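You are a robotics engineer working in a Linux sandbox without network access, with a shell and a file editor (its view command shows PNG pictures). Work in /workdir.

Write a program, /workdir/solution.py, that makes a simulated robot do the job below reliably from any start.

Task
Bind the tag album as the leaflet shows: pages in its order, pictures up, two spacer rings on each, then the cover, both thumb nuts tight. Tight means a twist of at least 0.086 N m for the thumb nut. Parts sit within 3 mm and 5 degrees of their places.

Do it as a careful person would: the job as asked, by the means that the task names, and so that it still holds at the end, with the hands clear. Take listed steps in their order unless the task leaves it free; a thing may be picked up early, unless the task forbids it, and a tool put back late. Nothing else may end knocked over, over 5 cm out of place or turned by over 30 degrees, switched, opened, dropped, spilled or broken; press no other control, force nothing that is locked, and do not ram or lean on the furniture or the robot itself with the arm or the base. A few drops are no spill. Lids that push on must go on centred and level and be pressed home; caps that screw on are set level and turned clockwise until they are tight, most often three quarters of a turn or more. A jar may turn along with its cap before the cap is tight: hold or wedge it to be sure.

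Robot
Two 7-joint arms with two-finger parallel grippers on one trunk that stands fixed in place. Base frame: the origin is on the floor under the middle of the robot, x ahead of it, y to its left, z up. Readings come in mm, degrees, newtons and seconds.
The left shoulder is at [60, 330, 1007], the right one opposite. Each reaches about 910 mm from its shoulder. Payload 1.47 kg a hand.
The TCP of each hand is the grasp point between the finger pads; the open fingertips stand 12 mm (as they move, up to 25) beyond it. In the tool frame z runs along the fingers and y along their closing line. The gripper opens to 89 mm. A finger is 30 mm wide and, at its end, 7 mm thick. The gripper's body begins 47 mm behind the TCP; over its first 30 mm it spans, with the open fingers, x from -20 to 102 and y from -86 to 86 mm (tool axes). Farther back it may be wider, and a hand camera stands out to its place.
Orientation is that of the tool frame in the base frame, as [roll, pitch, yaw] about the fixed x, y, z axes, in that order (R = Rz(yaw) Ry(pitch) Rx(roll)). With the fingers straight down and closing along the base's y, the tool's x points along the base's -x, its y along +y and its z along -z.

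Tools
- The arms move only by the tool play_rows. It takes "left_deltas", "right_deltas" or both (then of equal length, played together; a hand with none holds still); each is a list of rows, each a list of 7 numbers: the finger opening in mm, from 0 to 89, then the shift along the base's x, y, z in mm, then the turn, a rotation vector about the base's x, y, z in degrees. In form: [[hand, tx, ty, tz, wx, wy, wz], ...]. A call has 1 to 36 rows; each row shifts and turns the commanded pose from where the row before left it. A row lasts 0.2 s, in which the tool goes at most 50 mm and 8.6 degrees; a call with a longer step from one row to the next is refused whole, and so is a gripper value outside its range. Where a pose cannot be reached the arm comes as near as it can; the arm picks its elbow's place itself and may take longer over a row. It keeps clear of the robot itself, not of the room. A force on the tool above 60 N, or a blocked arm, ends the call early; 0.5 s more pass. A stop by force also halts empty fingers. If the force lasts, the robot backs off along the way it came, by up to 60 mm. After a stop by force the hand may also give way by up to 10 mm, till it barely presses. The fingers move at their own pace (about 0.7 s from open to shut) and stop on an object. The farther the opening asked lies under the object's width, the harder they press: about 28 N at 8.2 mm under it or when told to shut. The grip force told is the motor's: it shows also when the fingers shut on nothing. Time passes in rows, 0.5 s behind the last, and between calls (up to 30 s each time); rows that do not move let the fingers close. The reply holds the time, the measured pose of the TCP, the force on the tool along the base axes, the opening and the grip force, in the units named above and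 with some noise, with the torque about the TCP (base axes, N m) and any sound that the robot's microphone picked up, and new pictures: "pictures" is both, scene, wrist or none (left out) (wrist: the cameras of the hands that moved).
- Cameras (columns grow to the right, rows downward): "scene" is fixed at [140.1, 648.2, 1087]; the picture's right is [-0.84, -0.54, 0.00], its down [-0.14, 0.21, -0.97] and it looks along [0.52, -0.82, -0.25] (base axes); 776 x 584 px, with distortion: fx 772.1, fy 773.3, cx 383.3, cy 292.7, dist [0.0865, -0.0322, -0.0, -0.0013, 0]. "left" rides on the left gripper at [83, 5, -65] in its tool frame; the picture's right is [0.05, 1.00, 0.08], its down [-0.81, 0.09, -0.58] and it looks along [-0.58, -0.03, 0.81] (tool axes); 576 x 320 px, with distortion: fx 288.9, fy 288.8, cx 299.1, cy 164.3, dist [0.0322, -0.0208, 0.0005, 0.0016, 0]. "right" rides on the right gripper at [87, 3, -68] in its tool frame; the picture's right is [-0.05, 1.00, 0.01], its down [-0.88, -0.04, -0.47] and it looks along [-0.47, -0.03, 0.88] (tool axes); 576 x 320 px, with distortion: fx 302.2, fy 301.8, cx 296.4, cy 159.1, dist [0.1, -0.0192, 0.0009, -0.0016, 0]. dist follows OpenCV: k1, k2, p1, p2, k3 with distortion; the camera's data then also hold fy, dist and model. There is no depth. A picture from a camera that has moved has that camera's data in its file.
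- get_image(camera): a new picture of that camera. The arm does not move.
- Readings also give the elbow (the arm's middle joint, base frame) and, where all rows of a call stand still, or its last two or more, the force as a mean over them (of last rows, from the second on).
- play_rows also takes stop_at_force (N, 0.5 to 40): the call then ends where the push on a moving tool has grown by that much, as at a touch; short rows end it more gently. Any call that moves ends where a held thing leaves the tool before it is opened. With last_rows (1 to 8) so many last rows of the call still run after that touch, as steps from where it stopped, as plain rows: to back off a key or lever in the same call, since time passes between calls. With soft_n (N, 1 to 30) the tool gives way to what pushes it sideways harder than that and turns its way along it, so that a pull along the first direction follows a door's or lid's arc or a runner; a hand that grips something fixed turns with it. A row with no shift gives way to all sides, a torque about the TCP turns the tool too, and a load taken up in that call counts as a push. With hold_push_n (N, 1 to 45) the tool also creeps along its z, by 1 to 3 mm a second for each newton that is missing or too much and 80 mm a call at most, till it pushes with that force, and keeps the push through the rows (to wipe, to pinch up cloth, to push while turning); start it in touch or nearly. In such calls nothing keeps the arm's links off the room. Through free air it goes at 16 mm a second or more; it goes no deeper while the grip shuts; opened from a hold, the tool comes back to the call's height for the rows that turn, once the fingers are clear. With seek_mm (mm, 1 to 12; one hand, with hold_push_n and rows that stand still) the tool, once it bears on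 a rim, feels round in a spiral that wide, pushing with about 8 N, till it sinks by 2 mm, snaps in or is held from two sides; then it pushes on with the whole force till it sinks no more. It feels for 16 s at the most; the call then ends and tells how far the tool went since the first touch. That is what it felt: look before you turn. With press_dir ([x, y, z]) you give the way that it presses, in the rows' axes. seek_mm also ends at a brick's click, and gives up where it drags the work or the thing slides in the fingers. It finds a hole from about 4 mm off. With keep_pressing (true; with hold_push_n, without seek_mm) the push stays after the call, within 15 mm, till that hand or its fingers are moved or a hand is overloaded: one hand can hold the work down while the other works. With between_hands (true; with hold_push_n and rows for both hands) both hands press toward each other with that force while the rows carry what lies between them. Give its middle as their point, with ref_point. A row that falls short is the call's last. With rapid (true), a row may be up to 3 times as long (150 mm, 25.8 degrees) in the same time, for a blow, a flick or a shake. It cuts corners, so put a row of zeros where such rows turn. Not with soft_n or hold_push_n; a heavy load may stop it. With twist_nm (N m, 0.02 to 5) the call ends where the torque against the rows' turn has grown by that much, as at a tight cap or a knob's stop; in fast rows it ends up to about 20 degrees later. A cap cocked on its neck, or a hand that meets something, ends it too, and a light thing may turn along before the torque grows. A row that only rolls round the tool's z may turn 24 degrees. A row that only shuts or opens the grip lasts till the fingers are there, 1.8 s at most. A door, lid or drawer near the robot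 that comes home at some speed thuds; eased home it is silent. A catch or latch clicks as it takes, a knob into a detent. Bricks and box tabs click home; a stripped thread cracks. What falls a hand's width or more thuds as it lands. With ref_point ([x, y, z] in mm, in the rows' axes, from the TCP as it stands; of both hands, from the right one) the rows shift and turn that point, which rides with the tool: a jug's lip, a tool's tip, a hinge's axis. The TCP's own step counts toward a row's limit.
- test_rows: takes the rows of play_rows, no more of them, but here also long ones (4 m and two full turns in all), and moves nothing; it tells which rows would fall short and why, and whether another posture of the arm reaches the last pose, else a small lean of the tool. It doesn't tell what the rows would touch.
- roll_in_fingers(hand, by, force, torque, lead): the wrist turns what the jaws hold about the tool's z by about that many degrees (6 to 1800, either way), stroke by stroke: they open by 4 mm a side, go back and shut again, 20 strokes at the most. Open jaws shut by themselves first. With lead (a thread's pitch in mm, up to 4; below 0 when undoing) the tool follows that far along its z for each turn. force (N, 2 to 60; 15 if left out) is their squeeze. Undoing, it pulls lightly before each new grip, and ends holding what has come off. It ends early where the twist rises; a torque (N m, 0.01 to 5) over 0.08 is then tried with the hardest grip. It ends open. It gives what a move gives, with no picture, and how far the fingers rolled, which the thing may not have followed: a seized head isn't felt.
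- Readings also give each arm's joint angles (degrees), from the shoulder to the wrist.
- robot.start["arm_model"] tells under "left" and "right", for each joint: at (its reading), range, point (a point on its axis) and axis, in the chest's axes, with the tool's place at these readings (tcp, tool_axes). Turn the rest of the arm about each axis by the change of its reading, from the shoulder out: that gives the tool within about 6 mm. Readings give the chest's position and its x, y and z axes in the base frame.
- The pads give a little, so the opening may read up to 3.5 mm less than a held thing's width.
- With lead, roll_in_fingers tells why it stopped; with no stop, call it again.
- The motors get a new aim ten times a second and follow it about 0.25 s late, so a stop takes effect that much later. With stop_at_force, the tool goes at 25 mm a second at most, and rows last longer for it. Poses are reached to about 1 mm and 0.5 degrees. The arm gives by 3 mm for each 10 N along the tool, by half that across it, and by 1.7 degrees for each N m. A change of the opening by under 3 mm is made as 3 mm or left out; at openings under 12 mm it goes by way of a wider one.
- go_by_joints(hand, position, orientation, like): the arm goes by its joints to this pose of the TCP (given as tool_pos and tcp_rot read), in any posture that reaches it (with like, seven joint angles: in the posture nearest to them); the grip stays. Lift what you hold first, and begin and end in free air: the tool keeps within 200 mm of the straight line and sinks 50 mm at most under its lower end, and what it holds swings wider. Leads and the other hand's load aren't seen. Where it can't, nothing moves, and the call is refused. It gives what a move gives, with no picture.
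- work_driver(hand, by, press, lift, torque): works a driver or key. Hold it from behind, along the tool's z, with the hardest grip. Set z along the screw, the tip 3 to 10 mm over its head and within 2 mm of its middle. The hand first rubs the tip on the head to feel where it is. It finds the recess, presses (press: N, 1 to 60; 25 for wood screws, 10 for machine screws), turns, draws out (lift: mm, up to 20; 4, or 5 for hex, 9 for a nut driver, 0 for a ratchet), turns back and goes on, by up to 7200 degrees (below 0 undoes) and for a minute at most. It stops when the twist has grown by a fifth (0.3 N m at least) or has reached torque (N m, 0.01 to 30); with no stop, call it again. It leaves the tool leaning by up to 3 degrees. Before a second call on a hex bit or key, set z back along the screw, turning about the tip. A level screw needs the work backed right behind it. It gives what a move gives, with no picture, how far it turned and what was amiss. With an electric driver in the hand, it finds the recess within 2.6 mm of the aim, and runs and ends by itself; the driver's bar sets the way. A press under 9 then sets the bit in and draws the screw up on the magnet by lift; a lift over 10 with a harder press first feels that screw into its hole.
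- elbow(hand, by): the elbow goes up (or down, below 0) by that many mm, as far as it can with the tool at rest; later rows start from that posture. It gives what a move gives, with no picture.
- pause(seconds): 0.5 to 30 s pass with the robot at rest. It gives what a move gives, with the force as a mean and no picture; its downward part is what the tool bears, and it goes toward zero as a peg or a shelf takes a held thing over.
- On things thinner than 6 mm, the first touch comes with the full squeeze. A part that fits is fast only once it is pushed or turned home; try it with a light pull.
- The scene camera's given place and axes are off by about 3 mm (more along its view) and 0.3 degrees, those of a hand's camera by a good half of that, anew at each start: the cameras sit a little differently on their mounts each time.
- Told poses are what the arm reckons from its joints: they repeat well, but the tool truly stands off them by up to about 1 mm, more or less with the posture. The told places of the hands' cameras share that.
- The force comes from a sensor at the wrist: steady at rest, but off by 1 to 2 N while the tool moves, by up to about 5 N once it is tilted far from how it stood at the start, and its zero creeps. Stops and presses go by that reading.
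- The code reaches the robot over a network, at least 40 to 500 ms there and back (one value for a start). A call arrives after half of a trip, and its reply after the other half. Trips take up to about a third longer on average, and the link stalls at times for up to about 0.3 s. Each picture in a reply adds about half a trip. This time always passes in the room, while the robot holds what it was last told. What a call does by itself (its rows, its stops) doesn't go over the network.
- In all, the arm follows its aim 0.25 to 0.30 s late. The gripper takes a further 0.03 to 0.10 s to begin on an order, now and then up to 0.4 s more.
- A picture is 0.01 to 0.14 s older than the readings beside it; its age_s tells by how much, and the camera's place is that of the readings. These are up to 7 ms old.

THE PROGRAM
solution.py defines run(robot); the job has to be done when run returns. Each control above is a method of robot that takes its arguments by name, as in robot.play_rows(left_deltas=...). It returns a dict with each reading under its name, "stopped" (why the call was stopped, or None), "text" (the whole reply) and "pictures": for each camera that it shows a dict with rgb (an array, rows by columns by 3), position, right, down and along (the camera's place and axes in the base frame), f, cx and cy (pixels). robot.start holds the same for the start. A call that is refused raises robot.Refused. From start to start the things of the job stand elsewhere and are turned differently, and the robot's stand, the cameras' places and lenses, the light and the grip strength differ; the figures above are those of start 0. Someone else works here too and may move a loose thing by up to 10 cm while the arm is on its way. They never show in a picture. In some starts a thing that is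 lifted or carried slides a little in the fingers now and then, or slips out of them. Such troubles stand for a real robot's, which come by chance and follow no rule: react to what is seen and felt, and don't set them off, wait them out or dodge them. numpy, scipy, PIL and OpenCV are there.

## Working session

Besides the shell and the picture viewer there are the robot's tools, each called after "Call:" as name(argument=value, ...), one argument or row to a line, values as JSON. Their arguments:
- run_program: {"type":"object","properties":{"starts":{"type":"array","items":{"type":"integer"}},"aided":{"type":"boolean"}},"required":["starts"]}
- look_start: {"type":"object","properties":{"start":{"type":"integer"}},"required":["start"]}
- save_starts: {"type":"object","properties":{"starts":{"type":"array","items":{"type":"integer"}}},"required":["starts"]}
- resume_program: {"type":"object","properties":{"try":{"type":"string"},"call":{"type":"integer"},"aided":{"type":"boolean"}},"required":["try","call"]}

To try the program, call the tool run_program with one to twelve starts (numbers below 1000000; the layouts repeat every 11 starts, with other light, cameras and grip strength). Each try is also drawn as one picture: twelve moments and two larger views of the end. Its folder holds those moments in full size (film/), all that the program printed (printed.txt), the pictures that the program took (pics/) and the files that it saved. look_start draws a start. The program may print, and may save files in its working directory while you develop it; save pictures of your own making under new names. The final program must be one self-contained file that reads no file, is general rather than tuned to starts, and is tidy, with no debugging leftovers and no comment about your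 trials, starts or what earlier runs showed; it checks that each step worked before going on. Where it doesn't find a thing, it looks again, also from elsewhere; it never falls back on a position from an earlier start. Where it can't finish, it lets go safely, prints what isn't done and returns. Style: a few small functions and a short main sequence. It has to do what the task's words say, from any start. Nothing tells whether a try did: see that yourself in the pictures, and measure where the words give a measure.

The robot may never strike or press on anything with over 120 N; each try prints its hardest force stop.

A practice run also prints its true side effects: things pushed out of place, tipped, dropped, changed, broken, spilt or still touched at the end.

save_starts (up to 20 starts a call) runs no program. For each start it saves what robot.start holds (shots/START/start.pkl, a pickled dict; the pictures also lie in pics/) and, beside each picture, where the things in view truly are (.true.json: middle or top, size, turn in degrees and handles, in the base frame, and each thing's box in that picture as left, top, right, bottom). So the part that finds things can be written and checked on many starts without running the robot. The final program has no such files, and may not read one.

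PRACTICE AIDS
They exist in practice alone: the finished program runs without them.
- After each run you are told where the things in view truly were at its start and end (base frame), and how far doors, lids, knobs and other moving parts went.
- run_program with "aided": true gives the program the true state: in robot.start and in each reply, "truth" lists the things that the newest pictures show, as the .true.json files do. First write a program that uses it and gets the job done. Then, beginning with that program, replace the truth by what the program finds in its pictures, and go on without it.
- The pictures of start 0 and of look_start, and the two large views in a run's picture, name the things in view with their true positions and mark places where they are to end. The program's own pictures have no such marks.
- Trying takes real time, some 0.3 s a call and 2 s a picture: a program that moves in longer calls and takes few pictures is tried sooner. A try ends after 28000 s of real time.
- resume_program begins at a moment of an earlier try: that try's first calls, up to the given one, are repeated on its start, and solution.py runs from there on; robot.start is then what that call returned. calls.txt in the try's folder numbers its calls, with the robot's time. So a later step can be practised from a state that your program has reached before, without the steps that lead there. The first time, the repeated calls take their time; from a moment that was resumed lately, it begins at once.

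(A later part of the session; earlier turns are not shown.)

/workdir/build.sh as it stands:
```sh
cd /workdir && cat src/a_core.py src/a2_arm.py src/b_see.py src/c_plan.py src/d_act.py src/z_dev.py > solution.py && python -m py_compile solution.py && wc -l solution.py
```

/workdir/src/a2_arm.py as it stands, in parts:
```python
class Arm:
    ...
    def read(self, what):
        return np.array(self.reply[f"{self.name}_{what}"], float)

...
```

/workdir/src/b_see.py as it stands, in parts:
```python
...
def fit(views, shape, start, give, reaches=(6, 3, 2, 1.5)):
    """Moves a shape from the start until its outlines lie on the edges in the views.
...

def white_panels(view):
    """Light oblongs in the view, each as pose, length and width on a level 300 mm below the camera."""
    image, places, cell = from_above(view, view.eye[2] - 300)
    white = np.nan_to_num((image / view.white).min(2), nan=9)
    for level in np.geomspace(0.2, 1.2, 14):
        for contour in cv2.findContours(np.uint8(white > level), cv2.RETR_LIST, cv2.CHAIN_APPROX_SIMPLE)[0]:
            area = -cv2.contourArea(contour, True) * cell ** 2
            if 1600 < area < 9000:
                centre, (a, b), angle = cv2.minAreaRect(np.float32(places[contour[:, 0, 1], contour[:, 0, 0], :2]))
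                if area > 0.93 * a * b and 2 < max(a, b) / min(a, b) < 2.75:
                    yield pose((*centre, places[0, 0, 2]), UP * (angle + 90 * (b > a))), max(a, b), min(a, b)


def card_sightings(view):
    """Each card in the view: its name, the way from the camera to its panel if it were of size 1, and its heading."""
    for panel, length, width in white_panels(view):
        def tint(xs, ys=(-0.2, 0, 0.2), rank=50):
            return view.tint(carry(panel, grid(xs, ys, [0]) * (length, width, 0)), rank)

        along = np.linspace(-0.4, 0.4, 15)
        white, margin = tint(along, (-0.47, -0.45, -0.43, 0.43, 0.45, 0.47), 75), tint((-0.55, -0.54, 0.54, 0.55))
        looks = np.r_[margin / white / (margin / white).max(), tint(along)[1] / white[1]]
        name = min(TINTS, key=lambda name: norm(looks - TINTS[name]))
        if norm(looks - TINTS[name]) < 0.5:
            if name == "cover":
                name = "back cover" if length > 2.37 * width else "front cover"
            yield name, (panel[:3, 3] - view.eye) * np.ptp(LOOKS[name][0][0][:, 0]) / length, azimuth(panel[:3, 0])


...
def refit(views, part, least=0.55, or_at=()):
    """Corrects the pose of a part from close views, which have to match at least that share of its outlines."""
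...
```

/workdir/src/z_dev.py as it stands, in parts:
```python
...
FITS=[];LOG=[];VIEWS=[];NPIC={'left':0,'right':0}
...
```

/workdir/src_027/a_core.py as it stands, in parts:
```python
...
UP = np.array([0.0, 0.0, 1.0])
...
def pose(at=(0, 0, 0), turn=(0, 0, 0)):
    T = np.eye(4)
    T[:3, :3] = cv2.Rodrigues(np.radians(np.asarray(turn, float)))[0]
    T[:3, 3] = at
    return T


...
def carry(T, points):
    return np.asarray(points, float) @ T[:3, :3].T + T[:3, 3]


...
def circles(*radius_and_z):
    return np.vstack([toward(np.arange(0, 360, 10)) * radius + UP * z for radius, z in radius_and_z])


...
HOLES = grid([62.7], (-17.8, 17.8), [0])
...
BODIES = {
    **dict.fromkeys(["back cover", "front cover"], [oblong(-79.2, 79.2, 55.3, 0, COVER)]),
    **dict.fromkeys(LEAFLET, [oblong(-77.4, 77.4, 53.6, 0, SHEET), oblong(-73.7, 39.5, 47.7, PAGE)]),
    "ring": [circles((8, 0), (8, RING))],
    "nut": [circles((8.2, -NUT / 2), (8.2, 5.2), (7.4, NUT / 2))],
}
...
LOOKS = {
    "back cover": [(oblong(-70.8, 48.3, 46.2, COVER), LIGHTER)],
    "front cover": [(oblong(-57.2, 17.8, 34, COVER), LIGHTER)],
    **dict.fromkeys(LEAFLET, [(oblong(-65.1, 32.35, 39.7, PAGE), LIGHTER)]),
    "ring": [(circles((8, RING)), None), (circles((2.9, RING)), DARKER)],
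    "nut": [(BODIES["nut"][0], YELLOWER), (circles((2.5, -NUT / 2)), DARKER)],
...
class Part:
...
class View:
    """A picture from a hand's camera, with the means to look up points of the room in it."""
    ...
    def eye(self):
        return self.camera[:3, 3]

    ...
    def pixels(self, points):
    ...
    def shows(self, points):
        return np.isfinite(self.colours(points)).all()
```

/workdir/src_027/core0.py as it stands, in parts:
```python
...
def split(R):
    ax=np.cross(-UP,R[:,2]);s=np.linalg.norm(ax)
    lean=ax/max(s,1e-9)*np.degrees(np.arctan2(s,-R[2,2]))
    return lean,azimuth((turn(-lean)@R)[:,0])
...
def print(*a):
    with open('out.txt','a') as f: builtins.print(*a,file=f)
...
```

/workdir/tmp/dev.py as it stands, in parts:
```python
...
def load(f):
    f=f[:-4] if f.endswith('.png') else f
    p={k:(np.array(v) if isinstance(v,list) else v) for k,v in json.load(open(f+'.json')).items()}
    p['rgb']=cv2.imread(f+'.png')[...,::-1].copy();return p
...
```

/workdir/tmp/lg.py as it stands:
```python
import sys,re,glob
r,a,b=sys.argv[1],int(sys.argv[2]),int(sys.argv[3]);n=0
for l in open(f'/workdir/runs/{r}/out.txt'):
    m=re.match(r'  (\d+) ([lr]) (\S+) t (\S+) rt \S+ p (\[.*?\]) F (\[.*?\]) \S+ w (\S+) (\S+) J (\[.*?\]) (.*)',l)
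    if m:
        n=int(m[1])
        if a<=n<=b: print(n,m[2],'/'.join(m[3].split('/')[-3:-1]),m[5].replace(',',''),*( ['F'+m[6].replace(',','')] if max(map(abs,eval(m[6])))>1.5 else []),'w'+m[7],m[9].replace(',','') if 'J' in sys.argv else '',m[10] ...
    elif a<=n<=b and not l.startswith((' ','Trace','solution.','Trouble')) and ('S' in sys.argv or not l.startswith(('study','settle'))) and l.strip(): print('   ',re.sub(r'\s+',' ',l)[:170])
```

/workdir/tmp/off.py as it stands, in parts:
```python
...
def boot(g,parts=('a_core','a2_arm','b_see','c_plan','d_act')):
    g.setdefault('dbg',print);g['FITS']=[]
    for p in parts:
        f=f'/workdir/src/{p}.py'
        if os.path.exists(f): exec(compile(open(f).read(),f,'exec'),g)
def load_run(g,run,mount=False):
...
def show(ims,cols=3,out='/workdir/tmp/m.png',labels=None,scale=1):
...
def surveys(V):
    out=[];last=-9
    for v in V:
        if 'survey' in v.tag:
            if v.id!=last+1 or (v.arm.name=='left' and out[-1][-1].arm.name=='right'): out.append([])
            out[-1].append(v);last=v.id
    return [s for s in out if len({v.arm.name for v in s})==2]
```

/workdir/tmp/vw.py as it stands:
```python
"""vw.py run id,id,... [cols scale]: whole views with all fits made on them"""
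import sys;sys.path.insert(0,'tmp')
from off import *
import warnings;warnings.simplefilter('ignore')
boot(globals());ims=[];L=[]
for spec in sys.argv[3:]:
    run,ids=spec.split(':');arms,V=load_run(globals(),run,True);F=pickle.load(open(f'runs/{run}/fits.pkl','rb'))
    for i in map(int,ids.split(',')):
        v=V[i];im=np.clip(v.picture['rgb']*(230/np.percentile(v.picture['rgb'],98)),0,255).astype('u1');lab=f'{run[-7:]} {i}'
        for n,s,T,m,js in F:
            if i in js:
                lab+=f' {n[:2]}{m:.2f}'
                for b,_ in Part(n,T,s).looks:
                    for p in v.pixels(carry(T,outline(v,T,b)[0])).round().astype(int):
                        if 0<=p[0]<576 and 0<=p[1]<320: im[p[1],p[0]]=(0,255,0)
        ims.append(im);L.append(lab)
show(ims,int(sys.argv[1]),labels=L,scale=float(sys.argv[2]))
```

```bash
cd /workdir; f() { python tmp/lg.py $1 $2 $3 | grep -v "survey/\|rise\|park\|run_path\|study/look\|settle\|stock\|/survey" | cut -c1-175; }; f 028_start48 460 475; echo; f 028_start50 585 782 | grep -v "THREAD\|probe\|resists\|hold_al\|idle\|posts\|cover\|read_nut"
```

```text
    read_nut [548.79 88.84 736.02] [0. 0. 1.] -0.21445967675918925 
    refit nut 0.85 [-0.06 0. -0.09] [0. 0. 0.] [147, 148] [548.73 88.84 735.93] 
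    plan nut [549. 89. 736.] right 0.6 [0. 0. 0.6 0. ] G [ 0. 0. 24.] [15. 0.] 0 post [125. 47. 53.] [24. 65. 12.] gap 2.6 4.7 tilt 0 
    refit nut 0.77 [ 1.01 -0.84 0.41] [0. 0. 0.] [149, 150] [549.74 88. 736.34] 
472 r reach/feel [550.0 88.1 758.7] w25.5  
473 r take/grasp [550.1 88.1 758.8] w5.6  
474 r fetch/take [550.2 88.0 774.5] w5.6  
    TROUBLE the nut is not in the hand 
475 r let_go/release [550.1 88.2 774.5] w14.3  

    refit nut 0.83 [-0.01 -0.01 0.03] [0. 0. 0.] [231, 232] [568.56 90.97 749.21] 
    plan nut [569. 91. 749.] left 0.6 [0. 0. 0.6 0. ] G [ 0. 0. 24.] [15. 0.] 45 post [180. 49. 89.] [32. 65. 26.] gap 2.6 4.7 tilt 0 
    refit nut 0.76 [-0. 0.46 0.18] [0. 0. 0.] [233, 234] [568.55 91.43 749.39] 
593 l reach/feel [568.3 91.7 772.3] w24.9  
594 l take/grasp [568.3 91.7 772.4] w16.7  
595 l fetch/take [568.2 91.9 787.1] w16.7  
    AGAIN -0.4474061219474379 1.6206190152155957 
    AGAIN -0.7160838096370981 1.587896564680726 
    AGAIN -0.49872251956139735 1.9020926539850296 
610 l fetch/seat_nut [751.7 43.5 832.7] F[-0.8 0.9 6.5] w16.5  
611 l seat_nut/release [751.7 43.5 832.8] w25.5  
    refit nut 0.72 [ 1.16 -0.66 0.55] [-0. 0. 0.] [241, 242] [751.74 44.2 812.38] 
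    refit nut 0.73 [-0.22 0.28 -0.84] [-0. 0. 0.] [243, 244] [751.52 44.48 811.54] 
622 l reach/feel [750.9 44.6 836.7] w25.5  
623 l tighten/grasp [750.7 44.7 836.4] w16.7  
630 l tighten/stroke [750.8 44.4 836.0] w16.7  
637 l tighten/release [750.6 44.9 836.8] w26.0  
    TIGHT 3 
    refit nut 0.74 [0.77 0.02 0.12] [ 0. -0. 0.] [247, 248] [750.67 44.94 810.92] 
    BOUND nut [ 0.02 -0.76 0.12] [ 0. -0. 0.] 
    refit nut 0.63 [ 0.02 -0.1 0.01] [-0.08 -0. 0. ] [249, 250] [672.95 7.01 749.9 ] 
    refit nut 0.64 [ 0.06 0.34 -1.6 ] [0. 0. 0.] [251, 252] [672.21 8.12 748.87] 
    refit nut 0.69 [-0.03 0.07 -0.39] [ 0.69 -0. -0. ] [253, 254] [672.48 8.15 751.91] 
    plan nut [672. 8. 752.] right 63.1 [63.1 0. 0. 0. ] G [21. 0. 10.] [78. 0.] -180 post [-21. 100. 44.] [117. 52. 115.] gap -21.0 3.1 tilt 22 
    plan nut [672. 8. 752.] right 3.7 [1.3 0. 2.4 0. ] G [31. 0. 0.] [70. 0.] 0 post [78. 54. 61.] [45. 68. 82.] gap 1.4 11.1 tilt 90 
    NUTMOVE 90 
    refit nut 0.59 [ 0.21 -0.87 0.75] [ 0.29 0. -0. ] [255, 256] [672.69 7.28 752.66] 
663 r reach/feel [672.2 7.1 782.6] w24.9  
664 r take/grasp [672.9 9.1 787.1] F[-0.9 0.9 4.8] w6.4  
665 r ready_nut/take [672.8 6.8 797.5] w5.9  
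    TROUBLE the nut is not in the hand 
666 r let_go/release [672.9 6.9 797.6] w14.7  
    refit nut 0.68 [0.26 0.11 2.99] [-6.52 0. -0. ] [281, 282] [672.04 4.95 753.14] 
    refit nut 0.63 [-0.04 0.05 -0.27] [0. 0. 0.] [283, 284] [671.47 4.88 750.38] 
    refit nut 0.72 [ 0.02 -0. 0.07] [-0.12 0. 0. ] [285, 286] [672.02 5.02 751.33] 
    plan nut [672. 5. 751.] right 80.4 [80.4 0. 0. 0. ] G [-21. 0. 10.] [78. -0.] 0 post [-27. 102. 32.] [ 99. 50. 111.] gap -20.9 3.7 tilt 22 
    plan nut [672. 5. 751.] right 16.2 [11. 0. 5.2 0. ] G [-31. 1. 0.] [ -0. -90.] -110 post [68. 59. 71.] [ 43. 80. 111.] gap -0.6 11.7 tilt 90 
    NUTMOVE 90 
    refit nut 0.72 [-0.1 -0.92 -0.37] [-1.6 0. 0. ] [287, 288] [671.92 4.11 750.96] 
713 r reach/feel [671.8 4.0 781.7] w25.5  
714 r take/grasp [671.8 4.1 781.6] w14.7  
715 r ready_nut/take [671.8 4.3 796.6] w5.9  STOP row
    TROUBLE the nut is not in the hand 
716 r let_go/release [671.9 4.2 796.6] w14.7  
    refit nut 0.73 [-0.11 -0.12 0.51] [-0.53 0. 0. ] [313, 314] [670.48 2.54 753.16] 
    plan nut [670. 3. 753.] right 43.9 [43.9 0. 0. 0. ] G [-21. 0. 10.] [78. 0.] 0 post [-13. 100. 48.] [ 99. 50. 111.] gap -16.7 2.4 tilt 22 
    plan nut [670. 3. 753.] right 7.7 [5. 0. 2.7 0. ] G [-31. 0. 0.] [65. 0.] -180 post [87. 52. 72.] [ 37. 83. 113.] gap 0.4 10.5 tilt 90 
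    NUTMOVE 90 
    refit nut 0.68 [-0.24 -0.6 -1.69] [3.58 0. 0. ] [315, 316] [670.24 1.94 751.47] 
760 r reach/feel [670.1 1.6 781.5] w25.3  
761 r take/grasp [670.1 1.7 781.9] w14.3  
762 r ready_nut/take [670.0 1.8 796.8] w14.3  
763 r ready_nut/set_down [570.1 89.4 793.9] w14.3  
764 r set_down/feel [570.8 89.6 782.0] w14.3  STOP row
765 r ready_nut/set_down [570.8 89.5 782.0] w14.3  
766 r set_down/release [570.8 89.6 782.0] w23.5  
    refit nut 0.93 [-0.16 0.05 -0.29] [-1.35 -0. -0. ] [317, 318] [570.05 89.73 752.06] 
    plan nut [570. 90. 752.] left 0.7 [0.2 0.4 0. 0.2] G [-21. 0. 10.] [78. 0.] 0 post [123. 68. 47.] [ 46. 92. 122.] gap 2.1 3.0 tilt 22 
    NUTMOVE 90 
    refit nut 0.77 [-0.31 0.5 -0.16] [0.27 0. 0. ] [319, 320] [569.75 90.24 751.9 ] 
778 l reach/feel [578.7 95.6 772.4] w26.0  
779 l take/grasp [578.5 95.8 772.2] w16.7  
780 l ready_nut/take [578.6 95.7 787.8] w16.7  
781 l ready_nut/set_down [623.3 136.7 858.8] F[1.3 0.5 -2.2] w5.5  STOP row 13 (left hand): the held thing left the tool; the comma !!heard: thud
    TROUBLE the nut is not in the hand 
782 l let_go/release [623.1 136.5 858.6] F[1.2 0.1 -2.0] w14.7  
```

```bash
cd /workdir; f() { python tmp/lg.py $1 $2 $3 | grep -v "survey/\|rise\|park\|run_path\|study/look\|/survey" | cut -c1-175; }; grep "^stock" runs/028_start48/out.txt | tail -1 | grep -o "} .*"; n=$(python tmp/lg.py 028_start56 0 700 | grep -B1 "TROUBLE" | head -1 | cut -d' ' -f1); f 028_start56 $((n-11)) $((n+1)); echo;  n=$(python tmp/lg.py 028_start58 0 700 | grep -B1 "TROUBLE" | head -1 | cut -d' ' -f1); f 028_start58 $((n-26)) $((n+1))
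```

```text
} 0 [array([752.9 ,  71.78, 738.81]), array([519.31, 134.27, 729.81])]

    refit purple page 0.96 [-0.34 -0.35 -0.16] [-0.05 0.08 0.09] [83] [694.78 29.6 855.63] 
    refit orange page 1.0 [-0.49 0.14 0.77] [ 0.51 0.23 -0.12] [82, 83] [735.53 98.93 773.14] 
    posts 0.442036923806229 [-0.39 0.24 -0.04] [719.21 164.17 817.01] 103.63243979597924 [-0.31 -0.35] 
214 l probe/settle [726.0 129.2 843.3] w57.6  
215 l probe/settle [726.3 129.0 840.1] w57.6  
216 l probe/settle [727.5 128.3 840.2] w57.6  
217 l probe/settle [726.6 128.8 839.5] w57.6  
218 l probe/settle [727.5 128.5 839.8] w57.6  
219 l probe/feel [727.5 128.5 834.1] w57.6  STOP row
220 l probe/look [727.5 128.5 834.1] w57.6  
    refit purple page 0.92 [-0.16 1.95 1.8 ] [ 0.36 -1.25 -0.21] [84] [735.37 100.31 822.41] 
    THREAD purple page 0 9.0 
221 l probe/settle [725.7 128.2 840.8] w57.6  
222 l probe/settle [726.5 128.2 836.9] w57.6  
223 l probe/feel [726.4 128.3 835.4] w57.6  STOP row
224 l probe/look [726.4 128.3 835.4] w57.6  
    refit purple page 0.94 [ 0.45 -0.92 -1.5 ] [ 0.45 0.3 -0.25] [85] [734.9 98.84 823.24] 
    THREAD purple page [1.1 0. 0. ] 7.1 
225 l probe/settle [724.8 127.6 842.9] w57.6  
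226 l probe/settle [725.2 127.6 838.5] w57.6  
227 l probe/settle [725.2 127.7 839.6] w57.6  
228 l probe/feel [725.5 127.9 835.1] w57.6  STOP row
229 l probe/look [725.5 127.9 835.1] w57.6  
    refit purple page 0.93 [-0.17 -0.39 -0. ] [ 0.1 -0.07 0.05] [86] [734.08 98.24 822.67] 
    THREAD purple page [0.55 0.95 0. ] 7.2 
230 l probe/settle [726.0 127.5 842.4] w57.6  
231 l probe/settle [726.0 127.5 839.0] w57.6  
232 l probe/settle [725.8 127.6 839.0] w57.6  
233 l probe/feel [725.8 127.5 835.0] w57.6  STOP row
234 l probe/look [725.8 127.5 835.0] w57.6  
    refit purple page 0.99 [0.07 3.05 2.89] [ 0.09 -1.4 -0.05] [87] [734.38 100.89 825.41] 
    THREAD purple page [-0.55 0.95 0. ] 11.7 
235 l probe/settle [725.7 123.9 839.1] w57.6  
236 l probe/settle [727.0 123.7 836.3] F[0.4 -0.2 2.0] w57.6  
237 l probe/settle [726.4 124.0 835.9] F[-1.1 0.1 3.1] w57.6  
238 l probe/settle [726.4 124.2 836.3] F[-0.4 0.0 4.1] w57.6  
239 l probe/settle [726.4 124.2 836.2] F[-0.7 -0.1 5.6] w57.6  
    TROUBLE something is in the way of the left hand 
```

```bash
cd /workdir; python tmp/lg.py 028_start58 180 470 | grep "plan p\|THREAD pur\|TROUBLE\|BOUND\|take/grasp\|refit purple" | cut -c1-150 | awk '/THREAD/{printf "%s; ", $NF; next} /refit/ && n++>9 {next} {print}'; python tmp/vw.py 2 1 028_start58:82,83,84,87; grep -n "does not meet" -B22 runs/028_start56/out.txt | grep -v "^[0-9]*-settle" | head -20 | cut -c1-200
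```

```text
    BOUND ring [-0.21 0.58 -0.25] [ 0. -0. 0.] 
    plan purple page [ 706. -220. 756.] right 10.5 [1.4 5.9 3.2 2.4] G [-30. 2. 19.] [35. 7.] 5 post [ 26. 90. 104.] [11. 67. 97.] gap 1.4 18.5 tilt 7
    plan purple page [ 706. -220. 756.] right 1.2 [0. 0.2 1. 0. ] G [-32. 0. 19.] [25. 0.] 0 post [ 60. 74. 107.] [43. 49. 27.] gap 6.4 2.1 tilt 0 
    refit purple page 1.0 [ 0.45 -1.52 0.87] [ 0.12 -0.55 -0.02] [74, 75] [ 706.82 -221.26 757.19] 
190 r take/grasp [699.1 -190.2 776.3] w57.9  
    refit purple page 1.0 [-0.71 0.17 -2.86] [ 0.37 -0.77 -0.11] [76, 77] [742.52 90.01 781.75] 
    plan purple page [743. 90. 782.] left 5.5 [0. 1.9 3.5 0.8] G [38. 2. 15.] [15. 7.] 2 post [36. 57. 34.] [ 27. 82. 128.] gap 5.9 22.9 tilt 4 
    refit purple page 1.0 [-0.45 -1.07 -0.71] [-0.31 0.59 -0.11] [78, 79] [742.07 88.94 781.04] 
208 l take/grasp [779.2 98.9 795.8] w57.6  
    refit purple page 0.93 [-2.58 7.82 -0.79] [-0.67 0.22 -0.31] [81] [636.68 65.12 856.52] 
    refit purple page 0.96 [-0.34 -0.35 -0.16] [-0.05 0.08 0.09] [83] [694.78 29.6 855.63] 
    refit purple page 0.92 [-0.16 1.95 1.8 ] [ 0.36 -1.25 -0.21] [84] [735.37 100.31 822.41] 
9.0;     refit purple page 0.94 [ 0.45 -0.92 -1.5 ] [ 0.45 0.3 -0.25] [85] [734.9 98.84 823.24] 
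7.1;     refit purple page 0.93 [-0.17 -0.39 -0. ] [ 0.1 -0.07 0.05] [86] [734.08 98.24 822.67] 
7.2;     refit purple page 0.99 [0.07 3.05 2.89] [ 0.09 -1.4 -0.05] [87] [734.38 100.89 825.41] 
11.7;     TROUBLE something is in the way of the left hand 
    plan purple page [742. 89. 782.] left 5.5 [0. 2. 3.5 0.8] G [38. 2. 15.] [15. 7.] 2 post [34. 58. 33.] [ 29. 82. 128.] gap 4.1 22.6 tilt 4 
    refit purple page 1.0 [-0.68 -0.31 -1.41] [-0.38 0.06 -0.01] [112, 113] [741.64 88.91 781.05] 
285 l take/grasp [778.6 99.1 795.5] w57.6  
5.1; 5.2; 4.9; 4.6; 5.7; 6.3; 6.7; 6.5; 11.0; 11.4; 11.3; 11.0; 10.8; 10.8; 10.5; 10.5; 10.6; 10.7; 10.8; 10.7; 10.4; 10.4; 10.3; 9.7; 8.7; 8.7;     TROUBLE the purple page does not go onto its post 
    plan purple page [742. 89. 781.] left 6.9 [0.3 2. 4.5 0.8] G [38. 2. 18.] [15. 7.] 2 post [36. 58. 33.] [ 28. 82. 128.] gap 1.9 25.5 tilt 4 
469 l take/grasp [778.6 99.2 799.4] F[1.2 0.0 2.0] w57.9  
733-THREAD nut 0 2.5
734-  421 l seat_nut/probe/settle/play t 904.3 rt 6.2 p [735.5, 90.7, 849.4] F [-0.7, 0.5, -0.7] -0.03 w 17.7 17.5 J [22, 43, -2, 80, -10, 38, 28] 
735-  422 l seat_nut/probe/settle/play t 905.5 rt 1.1 p [735.9, 90.5, 845.9] F [-0.9, 0.6, -0.5] -0.02 w 17.7 17.3 J [22, 44, -2, 80, -10, 38, 28] 
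737-  423 l seat_nut/probe/settle/play t 906.8 rt 1.1 p [735.8, 91.9, 845.3] F [-1.0, 0.7, -0.6] -0.03 w 17.7 17.1 J [22, 43, -2, 81, -10, 37, 28] 
739-  424 l seat_nut/probe/settle/play t 908.0 rt 1.0 p [735.5, 91.2, 845.9] F [-0.8, 0.4, -0.8] -0.01 w 17.7 17.5 J [22, 44, -2, 81, -10, 38, 28] 
741-  425 l seat_nut/probe/feel/play t 912.4 rt 17.0 p [736.0, 91.1, 837.4] F [-0.6, 0.5, 0.7] -0.02 w 17.7 17.2 J [22, 44, -2, 81, -10, 37, 28] STOP row 19 (left hand): the force on the tool changed 
742-THREAD nut [1.1 0.  0. ] 2.7
743-  426 l seat_nut/probe/settle/play t 913.2 rt 5.3 p [734.1, 90.9, 849.1] F [-1.0, 0.4, -0.7] -0.01 w 17.7 16.9 J [22, 43, -2, 81, -10, 38, 28] 
744-  427 l seat_nut/probe/settle/play t 914.5 rt 1.2 p [734.4, 90.9, 845.7] F [-0.8, 0.7, -0.7] -0.03 w 17.7 17.4 J [22, 43, -2, 81, -10, 37, 28] 
746-  428 l seat_nut/probe/feel/play t 918.9 rt 17.8 p [734.1, 90.5, 836.7] F [-0.8, 0.9, -0.1] -0.03 w 17.7 17.1 J [22, 44, -2, 82, -10, 36, 28] STOP row 19 (left hand): the force on the tool changed
747-THREAD nut [0.55 0.95 0.  ] 2.0
748-  429 l seat_nut/probe/settle/play t 919.9 rt 8.1 p [734.7, 90.2, 849.7] F [-0.8, 0.7, -0.8] -0.03 w 17.7 16.9 J [23, 43, -2, 80, -10, 39, 28] 
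749-  430 l seat_nut/probe/settle/play t 921.1 rt 1.1 p [735.1, 90.0, 846.2] F [-0.7, 0.5, -0.7] -0.01 w 17.7 17.7 J [23, 44, -2, 80, -10, 38, 28] 
751-  431 l seat_nut/probe/settle/play t 922.3 rt 1.2 p [734.9, 89.6, 846.2] F [-0.8, 0.4, -0.7] -0.01 w 17.7 17.2 J [22, 43, -2, 81, -10, 37, 28] 
753-  432 l seat_nut/probe/feel/play t 927.7 rt 4.8 p [735.1, 89.5, 831.9] F [-0.8, 0.5, -0.5] -0.02 w 17.7 17.1 J [22, 45, -2, 81, -10, 36, 29] 
754-THREAD nut [-0.55  0.95  0.  ] -2.8
755:TROUBLE the nut does not meet its post 
756- Traceback (most recent call last):
757-  File "solution.py", line 1345, in run
758-    work(bench)
```

View /workdir/tmp/m.png

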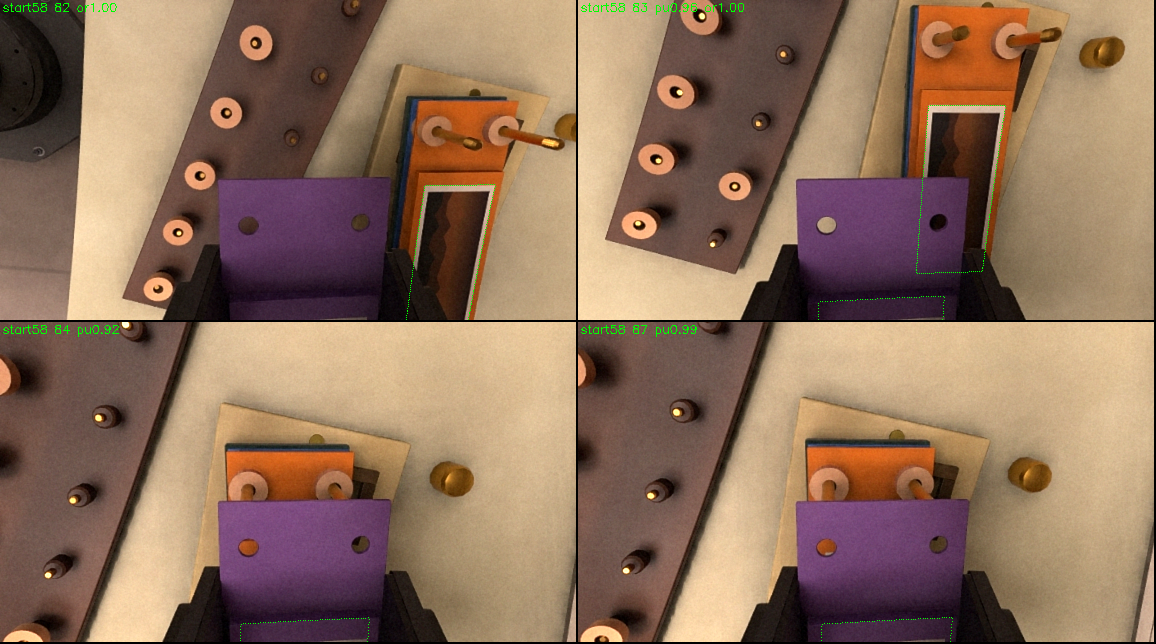

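```bash
cd /workdir; cat > tmp/t85.py <<'E'
"""held cards: fit with and without holes, from the prior"""
import sys;sys.path.insert(0,'tmp')
from off import *
import warnings,re;warnings.simplefilter('ignore')
dbg=lambda *a:None
boot(globals());out=[]
for run in sorted(sum((glob.glob(f'runs/{r}_start*') for r in sys.argv[2:]),[])):
    run=run[5:];arms,V=load_run(globals(),run,True)
    F=pickle.load(open(f'runs/{run}/fits.pkl','rb'));txt=open(f'runs/{run}/out.txt').read();prev=None
    for n,s,T,m,js in F:
        if len(js)==1 and 'aim_at' in V[js[0]].tag and n not in('ring','nut'):
            k=re.search(r'refit %s \S+ \[([^\]]*)\] \[([^\]]*)\] \[%d\]'%(n,js[0]),txt)
            d,w=(np.array(x.split(),float) for x in k.groups());P=T@pose(turn=-w);P[:3,3]=T[:3,3]-d
            v=V[js[0]];v.arm=type('A',(),{})() if 0 else v.arm
            out.append(dict(run=run,id=v.id,n=n,s=s,T=T,P=P,pic=v.picture,tool=v.tool,w=v.opening,me=v.arm.mount_error.copy()))
pickle.dump(out,open(sys.argv[1],'wb'))
E
(python tmp/t85.py tmp/h1.pkl 027 022 &  python tmp/t85.py tmp/h2.pkl 028; wait); cat > tmp/t86.py <<'E'
import sys;sys.path.insert(0,'tmp')
from off import *
import warnings,re,types;warnings.simplefilter('ignore')
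dbg=lambda *a:None
boot(globals());O=pickle.load(open('tmp/h1.pkl','rb'))+pickle.load(open('tmp/h2.pkl','rb'));R=[];H=[]
for o in O:
    v=View(types.SimpleNamespace(tool=o['tool'],width=o['w'],mount_error=o['me']),o['pic']);v.id=o['id'];n,s=o['n'],o['s']
    z=BODIES[n][0][-1,2];G=inv(o['P'])@o['tool']
    if G[0,0]<0: continue
    for h in HOLES:
        T0=o['T']@pose((h+UP*z)*s)
        if v.shows(carry(T0,circles((5,0)))):
            T,m,sc=fit([v],[(circles((3,.01))*s,None)],T0,(1,1,0,0,0,0,.2),(5,3,2));H.append([*(inv(T0)@T)[:2,3]/s*(1,np.sign(h[1])),3*sc,m,'cover' in n])
    p=Part(n,o['P'],s);p.looks=p.looks+[((h+circles((float(sys.argv[1]),z)))*s,None) for h in HOLES];refit([v],p,0)
    hole=lambda T:carry(inv(o['P'])@T,p.hole)-p.hole
    R.append([*hole(o['T']),*hole(p.pose),FITS[-1][3],G[0,3]])
    if norm(np.array(R[-1][:3])-R[-1][3:6])>1 or R[-1][6]<.75: print(o['run'],o['id'],n,np.array(R[-1]))
R=np.array(R);H=np.array(H);print(len(O),len(R));print(np.percentile(R,[5,50,95],axis=0))
for c in(0,1): print(np.percentile(H[(H[:,3]>.7)&(H[:,4]==c)],[5,50,95],axis=0),(H[:,4]==c).sum())
E
python tmp/t86.py 3
```

```text
022_start13 176 front cover [-0.16  0.2   0.02 -0.35  0.16 -0.98  0.97 -7.42]
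022_start16 207 front cover [ -0.35   0.24  -0.74  -0.55   0.12  -1.78   0.97 -10.78]
022_start19 101 yellow page [ -1.36   0.66   1.14  -1.35   0.61  -0.41   1.   -24.79]
022_start20 39 blue page [-0.68 -0.51  1.   -1.32 -0.5   0.02  1.    0.52]
022_start21 56 orange page [  2.08   0.24 -11.89   2.08   0.16 -13.41   1.   -18.96]
022_start7 107 yellow page [-1.56 -1.12 -3.92 -0.63 -0.08 -0.2   0.96 -3.32]
027_start26 136 front cover [ -0.55  -0.11  -1.65  -0.32  -0.02  -0.54   0.94 -12.36]
027_start35 174 front cover [  0.74   0.5    0.05   0.6    0.39  -1.03   0.96 -14.33]
027_start38 204 front cover [ -0.37   0.06  -0.77  -0.54  -0.05  -1.81   0.97 -10.56]
027_start39 61 orange page [  0.09  -0.34   0.25  -0.05  -0.31  -0.78   0.99 -14.41]
027_start40 149 front cover [ -0.17   0.33   0.72  -0.2    0.4   -0.7    0.95 -20.89]
027_start42 137 front cover [-0.17 -0.32 -0.91 -0.73 -0.36 -2.94  0.96 10.7 ]
027_start43 56 orange page [ -0.19   0.24   0.33  -0.2    0.17  -0.77   1.   -15.07]
028_start35 173 front cover [ -0.17   0.12  -0.21  -0.3    0.03  -1.22   0.96 -14.6 ]
028_start48 63 orange page [-0.17 -0.67 -1.47 -0.44 -0.66 -2.57  1.   -0.87]
028_start48 82 purple page [-0.44 -0.49 -1.22 -0.71 -0.45 -2.28  1.   -0.46]
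028_start48 143 front cover [-0.56 -0.59 -0.79 -0.81 -0.61 -2.25  0.96 -5.66]
028_start49 172 front cover [ -0.26  -0.4   -0.56  -0.43  -0.56  -1.83   0.98 -10.85]
028_start49 174 front cover [  0.12   0.01  -0.25  -0.01  -0.17  -1.32   0.99 -10.71]
028_start50 171 front cover [ -0.27   0.57   0.09  -0.39   0.5   -1.5    0.94 -29.38]
028_start51 116 red page [ 0.25  0.32  0.46 -0.22  0.28 -0.57  1.   -7.26]
028_start52 100 yellow page [  0.03  -0.36   0.71   0.05  -0.31  -0.45   1.   -24.58]
028_start54 56 orange page [  0.22  -0.59   0.47   0.16  -0.68  -0.71   1.   -18.41]
028_start54 94 yellow page [  0.36  -0.76   0.76   0.26  -0.88  -0.52   1.   -16.34]
028_start56 115 red page [-0.68  0.48  0.26 -0.86  0.47 -1.37  1.   -9.7 ]
028_start58 81 purple page [ 8.24  0.3  -0.48  0.18  0.35  0.36  0.92 38.43]
028_start58 83 purple page [-0.25  0.52 -0.27 -8.5  -0.11 -0.51  0.87 30.13]
028_start58 115 purple page [ 7.71 -0.03 -0.74  0.23  0.69  0.84  0.93 38.32]
028_start58 124 purple page [-0.37  0.26 -0.35 -9.25 -0.88 -0.63  0.93 29.66]
236 128
[[ -0.75  -0.64  -1.64  -1.01  -0.64  -2.47   0.93 -55.26]
 [ -0.14   0.02  -0.19  -0.2    0.04  -0.5    1.   -14.08]
 [  0.64   0.66   0.91   0.55   0.67   0.63   1.    18.96]]
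[[-0.66 -0.25  2.54  0.88  0.  ]
 [-0.25 -0.09  2.88  1.    0.  ]
 [ 0.19  0.19  3.14  1.    0.  ]] 135
[[-0.59 -0.64  2.54  0.77  1.  ]
 [-0.05 -0.22  2.79  0.93  1.  ]
 [ 0.4   0.04  3.22  1.    1.  ]] 46
```

```bash
cd /workdir; sed -i 's/\[((h+circles((float(sys.argv\[1\]),z)))\*s,None) for h in HOLES\]/[((h*(1,float(sys.argv[2])\/17.8,1)+circles((float(sys.argv[1]),z-float(sys.argv[3]))))*s,None) for h in HOLES]/' tmp/t86.py; for a in "2.85 17.8 0" "2.85 17.7 0" "2.8 17.8 .6" "2.8 17.7 .6"; do echo $a; python tmp/t86.py $a > tmp/o1.txt; grep -c start tmp/o1.txt; tail -9 tmp/o1.txt | head -3; done
```

```text
2.85 17.8 0
31
[[ -0.75  -0.64  -1.64  -0.98  -0.66  -3.04   0.92 -55.26]
 [ -0.14   0.02  -0.19  -0.2    0.01  -0.5    1.   -14.08]
 [  0.64   0.66   0.91   0.59   0.67   0.83   1.    18.96]]
2.85 17.7 0
24
[[ -0.75  -0.64  -1.64  -0.97  -0.66  -2.93   0.92 -55.26]
 [ -0.14   0.02  -0.19  -0.14   0.03  -0.44   1.   -14.08]
 [  0.64   0.66   0.91   0.66   0.67   1.03   1.    18.96]]
2.8 17.8 .6
14
[[ -0.75  -0.64  -1.64  -0.95  -0.65  -2.49   0.91 -55.26]
 [ -0.14   0.02  -0.19  -0.2    0.02  -0.33   1.   -14.08]
 [  0.64   0.66   0.91   0.63   0.67   1.04   1.    18.96]]
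2.8 17.7 .6
15
[[ -0.75  -0.64  -1.64  -0.94  -0.63  -2.53   0.9  -55.26]
 [ -0.14   0.02  -0.19  -0.16   0.03  -0.22   1.   -14.08]
 [  0.64   0.66   0.91   0.67   0.66   1.03   1.    18.96]]
```

```bash
cd /workdir; cat tmp/mkres.py; grep -h HOOK runs/02[278]_start*/out.txt | grep -o "float64([0-9.]*" | cut -c9- | sort -n | tr '\n' ' '
```

```text
"""mkres.py run:call ... : solution.py with a harness that restores the bench's state at those calls"""
import sys,re,pickle,numpy as np,os
S={}
for spec in sys.argv[2:]:
    run,call=spec.split(':');call=int(call);n=0;nb=1;arm=None
    D=pickle.load(open(f'runs/{run}/views.pkl','rb'));F=pickle.load(open(f'runs/{run}/fits.pkl','rb'))
    L=open(f'runs/{run}/out.txt').read().split('\n')
    for i,l in enumerate(L):
        m=re.match(r'  (\d+) ([lr]) (\S+) t (\S+)',l)
        if m:
            if int(m[1])>call: break
            t=float(m[4])
            if 'probe' in m[3]: arm=m[2]
            if 'fetch/take' in m[3]: arm=None
        if l.startswith('stock'): size,table=map(float,l.split()[1:3])
        if l.startswith('BOUND') and not L[i+1].startswith('TROUBLE'): nb+=1;arm=None
    cards={f[0]:f[2].tolist() for f in F if D[f[4][-1]]['call']<=call and f[0] not in('ring','nut')}
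    put=[d for d in D if d['call']<=call and 'aim_at' in d['tag']][-1]['tool'].tolist()
    S[t]=dict(size=size,table=table,nb=nb,arm=arm,cards=cards,put=put,me={d['arm']:d['mount_error'].tolist() for d in D})
    print(run,t,nb,arm)
st=pickle.load(open('shots/0/start.pkl','rb'))
os.system('sh build.sh')
open('solution.py','a').write(f'''
STATES={S!r}
BASE={ {'chest position':list(map(float,st['chest position'])),'arm_model':{k:{'point':np.array(v['point']).tolist()} for k,v in st['arm_model'].items() if k in('left','right')}}!r}
MORE={sys.argv[1]}
_bi=Bench.__init__
def _bench_init(b,robot):
    global PARTS
    s=STATES[min(STATES,key=lambda t:abs(t-robot.start['t']))]
    _bi(b,robot);b.size,b.table=s['size'],s['table']
    b.cards={{n:Part(n,np.array(T),b.size) for n,T in s['cards'].items()}}
    b.bound+=list(steps(b.size))[:s['nb']-1];PARTS=min(18,s['nb']-1+MORE)
    b.album=b.top[0].pose@inv(b.top[1]);b.follow_top()
    for a in b.arms:
        a.mount_error=np.array(s['me'][a.name])
        if a.name[0]==s['arm']: b.threaded=a,np.array(s['put'])
Bench.__init__=_bench_init
_run2=run
class Again:
    def __init__(s,r):
        s.r=r;s.start=dict(BASE,**r.start);s.start['pictures']={{c:r.get_image(camera=c)['pictures'][c] for c in('left','right')}}
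    def __getattr__(s,n): return getattr(s.r,n)
def run(robot): _run2(Again(robot))
''')
0.1 0.1 0.3 0.5 0.7 0.7 0.8 0.9 1.8 1.9 2.1 2.8 2.8 3.7 3.8 3.8 3.8 6.5 6.5 6.9 7.0 7.1 7.2 7.2 7.8 7.9 8.0 12.5 12.6 16.3 16.5 1360.0 4861.1 
```

```bash
cd /workdir; grep -n "def see_held" -A11 src/d_act.py; grep -n "def seat_nut" -A14 src/d_act.py; grep -n "def plan_shove\|def shove\|\.edge" src/*.py; grep -n "^QUICK" src/z_dev.py; ls runs | tail -2
```

```text
27:def see_held(arm, views):
28-    """Finds how a card sits in the fingers, and blanks out the held part in the views."""
29-    part = arm.held
30-    part.pose = arm.tool @ arm.hold
31-    if not part.round:
32-        refit(views[-1:], part)
33-        arm.hold = inv(views[-1].tool) @ part.pose
34-    for view in views:
35-        view.hide(carry(view.tool @ arm.hold, part.body * 1.03))
36-
37-
38-def reach(bench, arm, part, T, grip):
113:def seat_nut(bench, arm, onto):
114-    """Feels for the place where the held nut sinks deeper than beside its hole, and presses it onto the thread."""
115-    beside = probe(bench, arm, onto, (4.5, 0, 0))
116-    for offset in (0, *circles((1.1, 0))[::6], *circles((2.1, 0))[3::6]):
117-        height = probe(bench, arm, onto, offset)
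118-        if height < -2.5:
119-            bench.threaded = None
120-            raise Trouble("the nut does not meet its post")
121-        if height < beside - 0.7:
122-            break
123-    arm.move(rest=4, hold_push_n=8, press_dir=[0, 0, -1])
124-    release(arm)
125-
126-
127-def lower_home(bench, arm, place):
36:QUICK=True;DROP=0;PARTS=18
028_start58
028_start59
```

```bash
cd /workdir; cat > tmp/t87.py <<'E'
import sys;sys.path.insert(0,'tmp')
from off import *
import warnings;warnings.simplefilter('ignore')
boot(globals())
src=open('src/b_see.py').read();a=src.index('def white_panels');b=src.index('def card_sightings')
exec(src[a:b].replace('white_panels','wp').replace('area > 0.93 * a * b and 2 < max(a, b) / min(a, b) < 2.75','area>.7*a*b').replace('max(a, b), min(a, b)\n','max(a, b), min(a, b),area/a/b\n'))
arms,V=load_run(globals(),'028_start59',True)
F=pickle.load(open('runs/028_start59/fits.pkl','rb'));n,s,T,m,js=[f for f in F if f[0]=='red page'][-1];P=carry(T,LOOKS[n][0][0]*s);ims=[];L=[]
for k,S in enumerate(surveys(V)[1:]):
  for v in S:
    if v.shows(P):
        pan=[f'{l/w:.2f}/{r:.2f}' for p,l,w,r in wp(v) if norm(v.pixels(p[:3,3])-v.pixels(P.mean(0)))<12]
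        print(k,v.id,v.eye[:2].round(),*pan[:5])
        if k==1: ims.append(v.picture['rgb']);L.append(v.id)
show(ims[:4],2,labels=L)
E
python tmp/t87.py
```

```text
0 137 [ 725. -260.]
0 138 [ 657. -260.] 2.87/0.87 2.97/0.90 2.94/0.91 2.91/0.91 2.91/0.90
0 141 [657. -70.] 2.67/0.94 2.67/0.93 2.64/0.92
0 142 [726. -70.] 3.06/0.96
0 143 [794. -70.] 3.54/0.96 3.54/0.94
1 155 [681.  59.] 2.89/0.92 2.89/0.90 2.97/0.90 3.06/0.92 3.00/0.92
1 167 [ 681. -121.] 2.77/0.94 2.76/0.95 2.81/0.94 2.88/0.96
1 168 [ 749. -120.] 3.16/0.96 3.16/0.94 3.17/0.93
2 188 [ 698. -257.] 3.09/0.91 3.09/0.90 3.09/0.88 3.15/0.88 3.16/0.89
2 191 [697. -67.] 2.85/0.95
2 192 [766. -67.] 3.23/0.96 3.23/0.94
3 204 [718.  86.] 3.15/0.89 3.24/0.90 3.24/0.89 3.19/0.88
3 215 [649. -95.] 2.59/0.94 2.59/0.93 2.64/0.95
3 216 [717. -95.] 2.97/0.94 3.06/0.95
3 217 [786. -94.] 3.45/0.94 3.38/0.94
4 229 [703.  73.] 3.00/0.90 3.09/0.90 3.06/0.89 3.15/0.91 3.12/0.89
4 241 [ 703. -108.] 2.91/0.96 2.88/0.95 2.88/0.94 2.95/0.94
4 242 [ 771. -107.] 3.23/0.95 3.33/0.94
```

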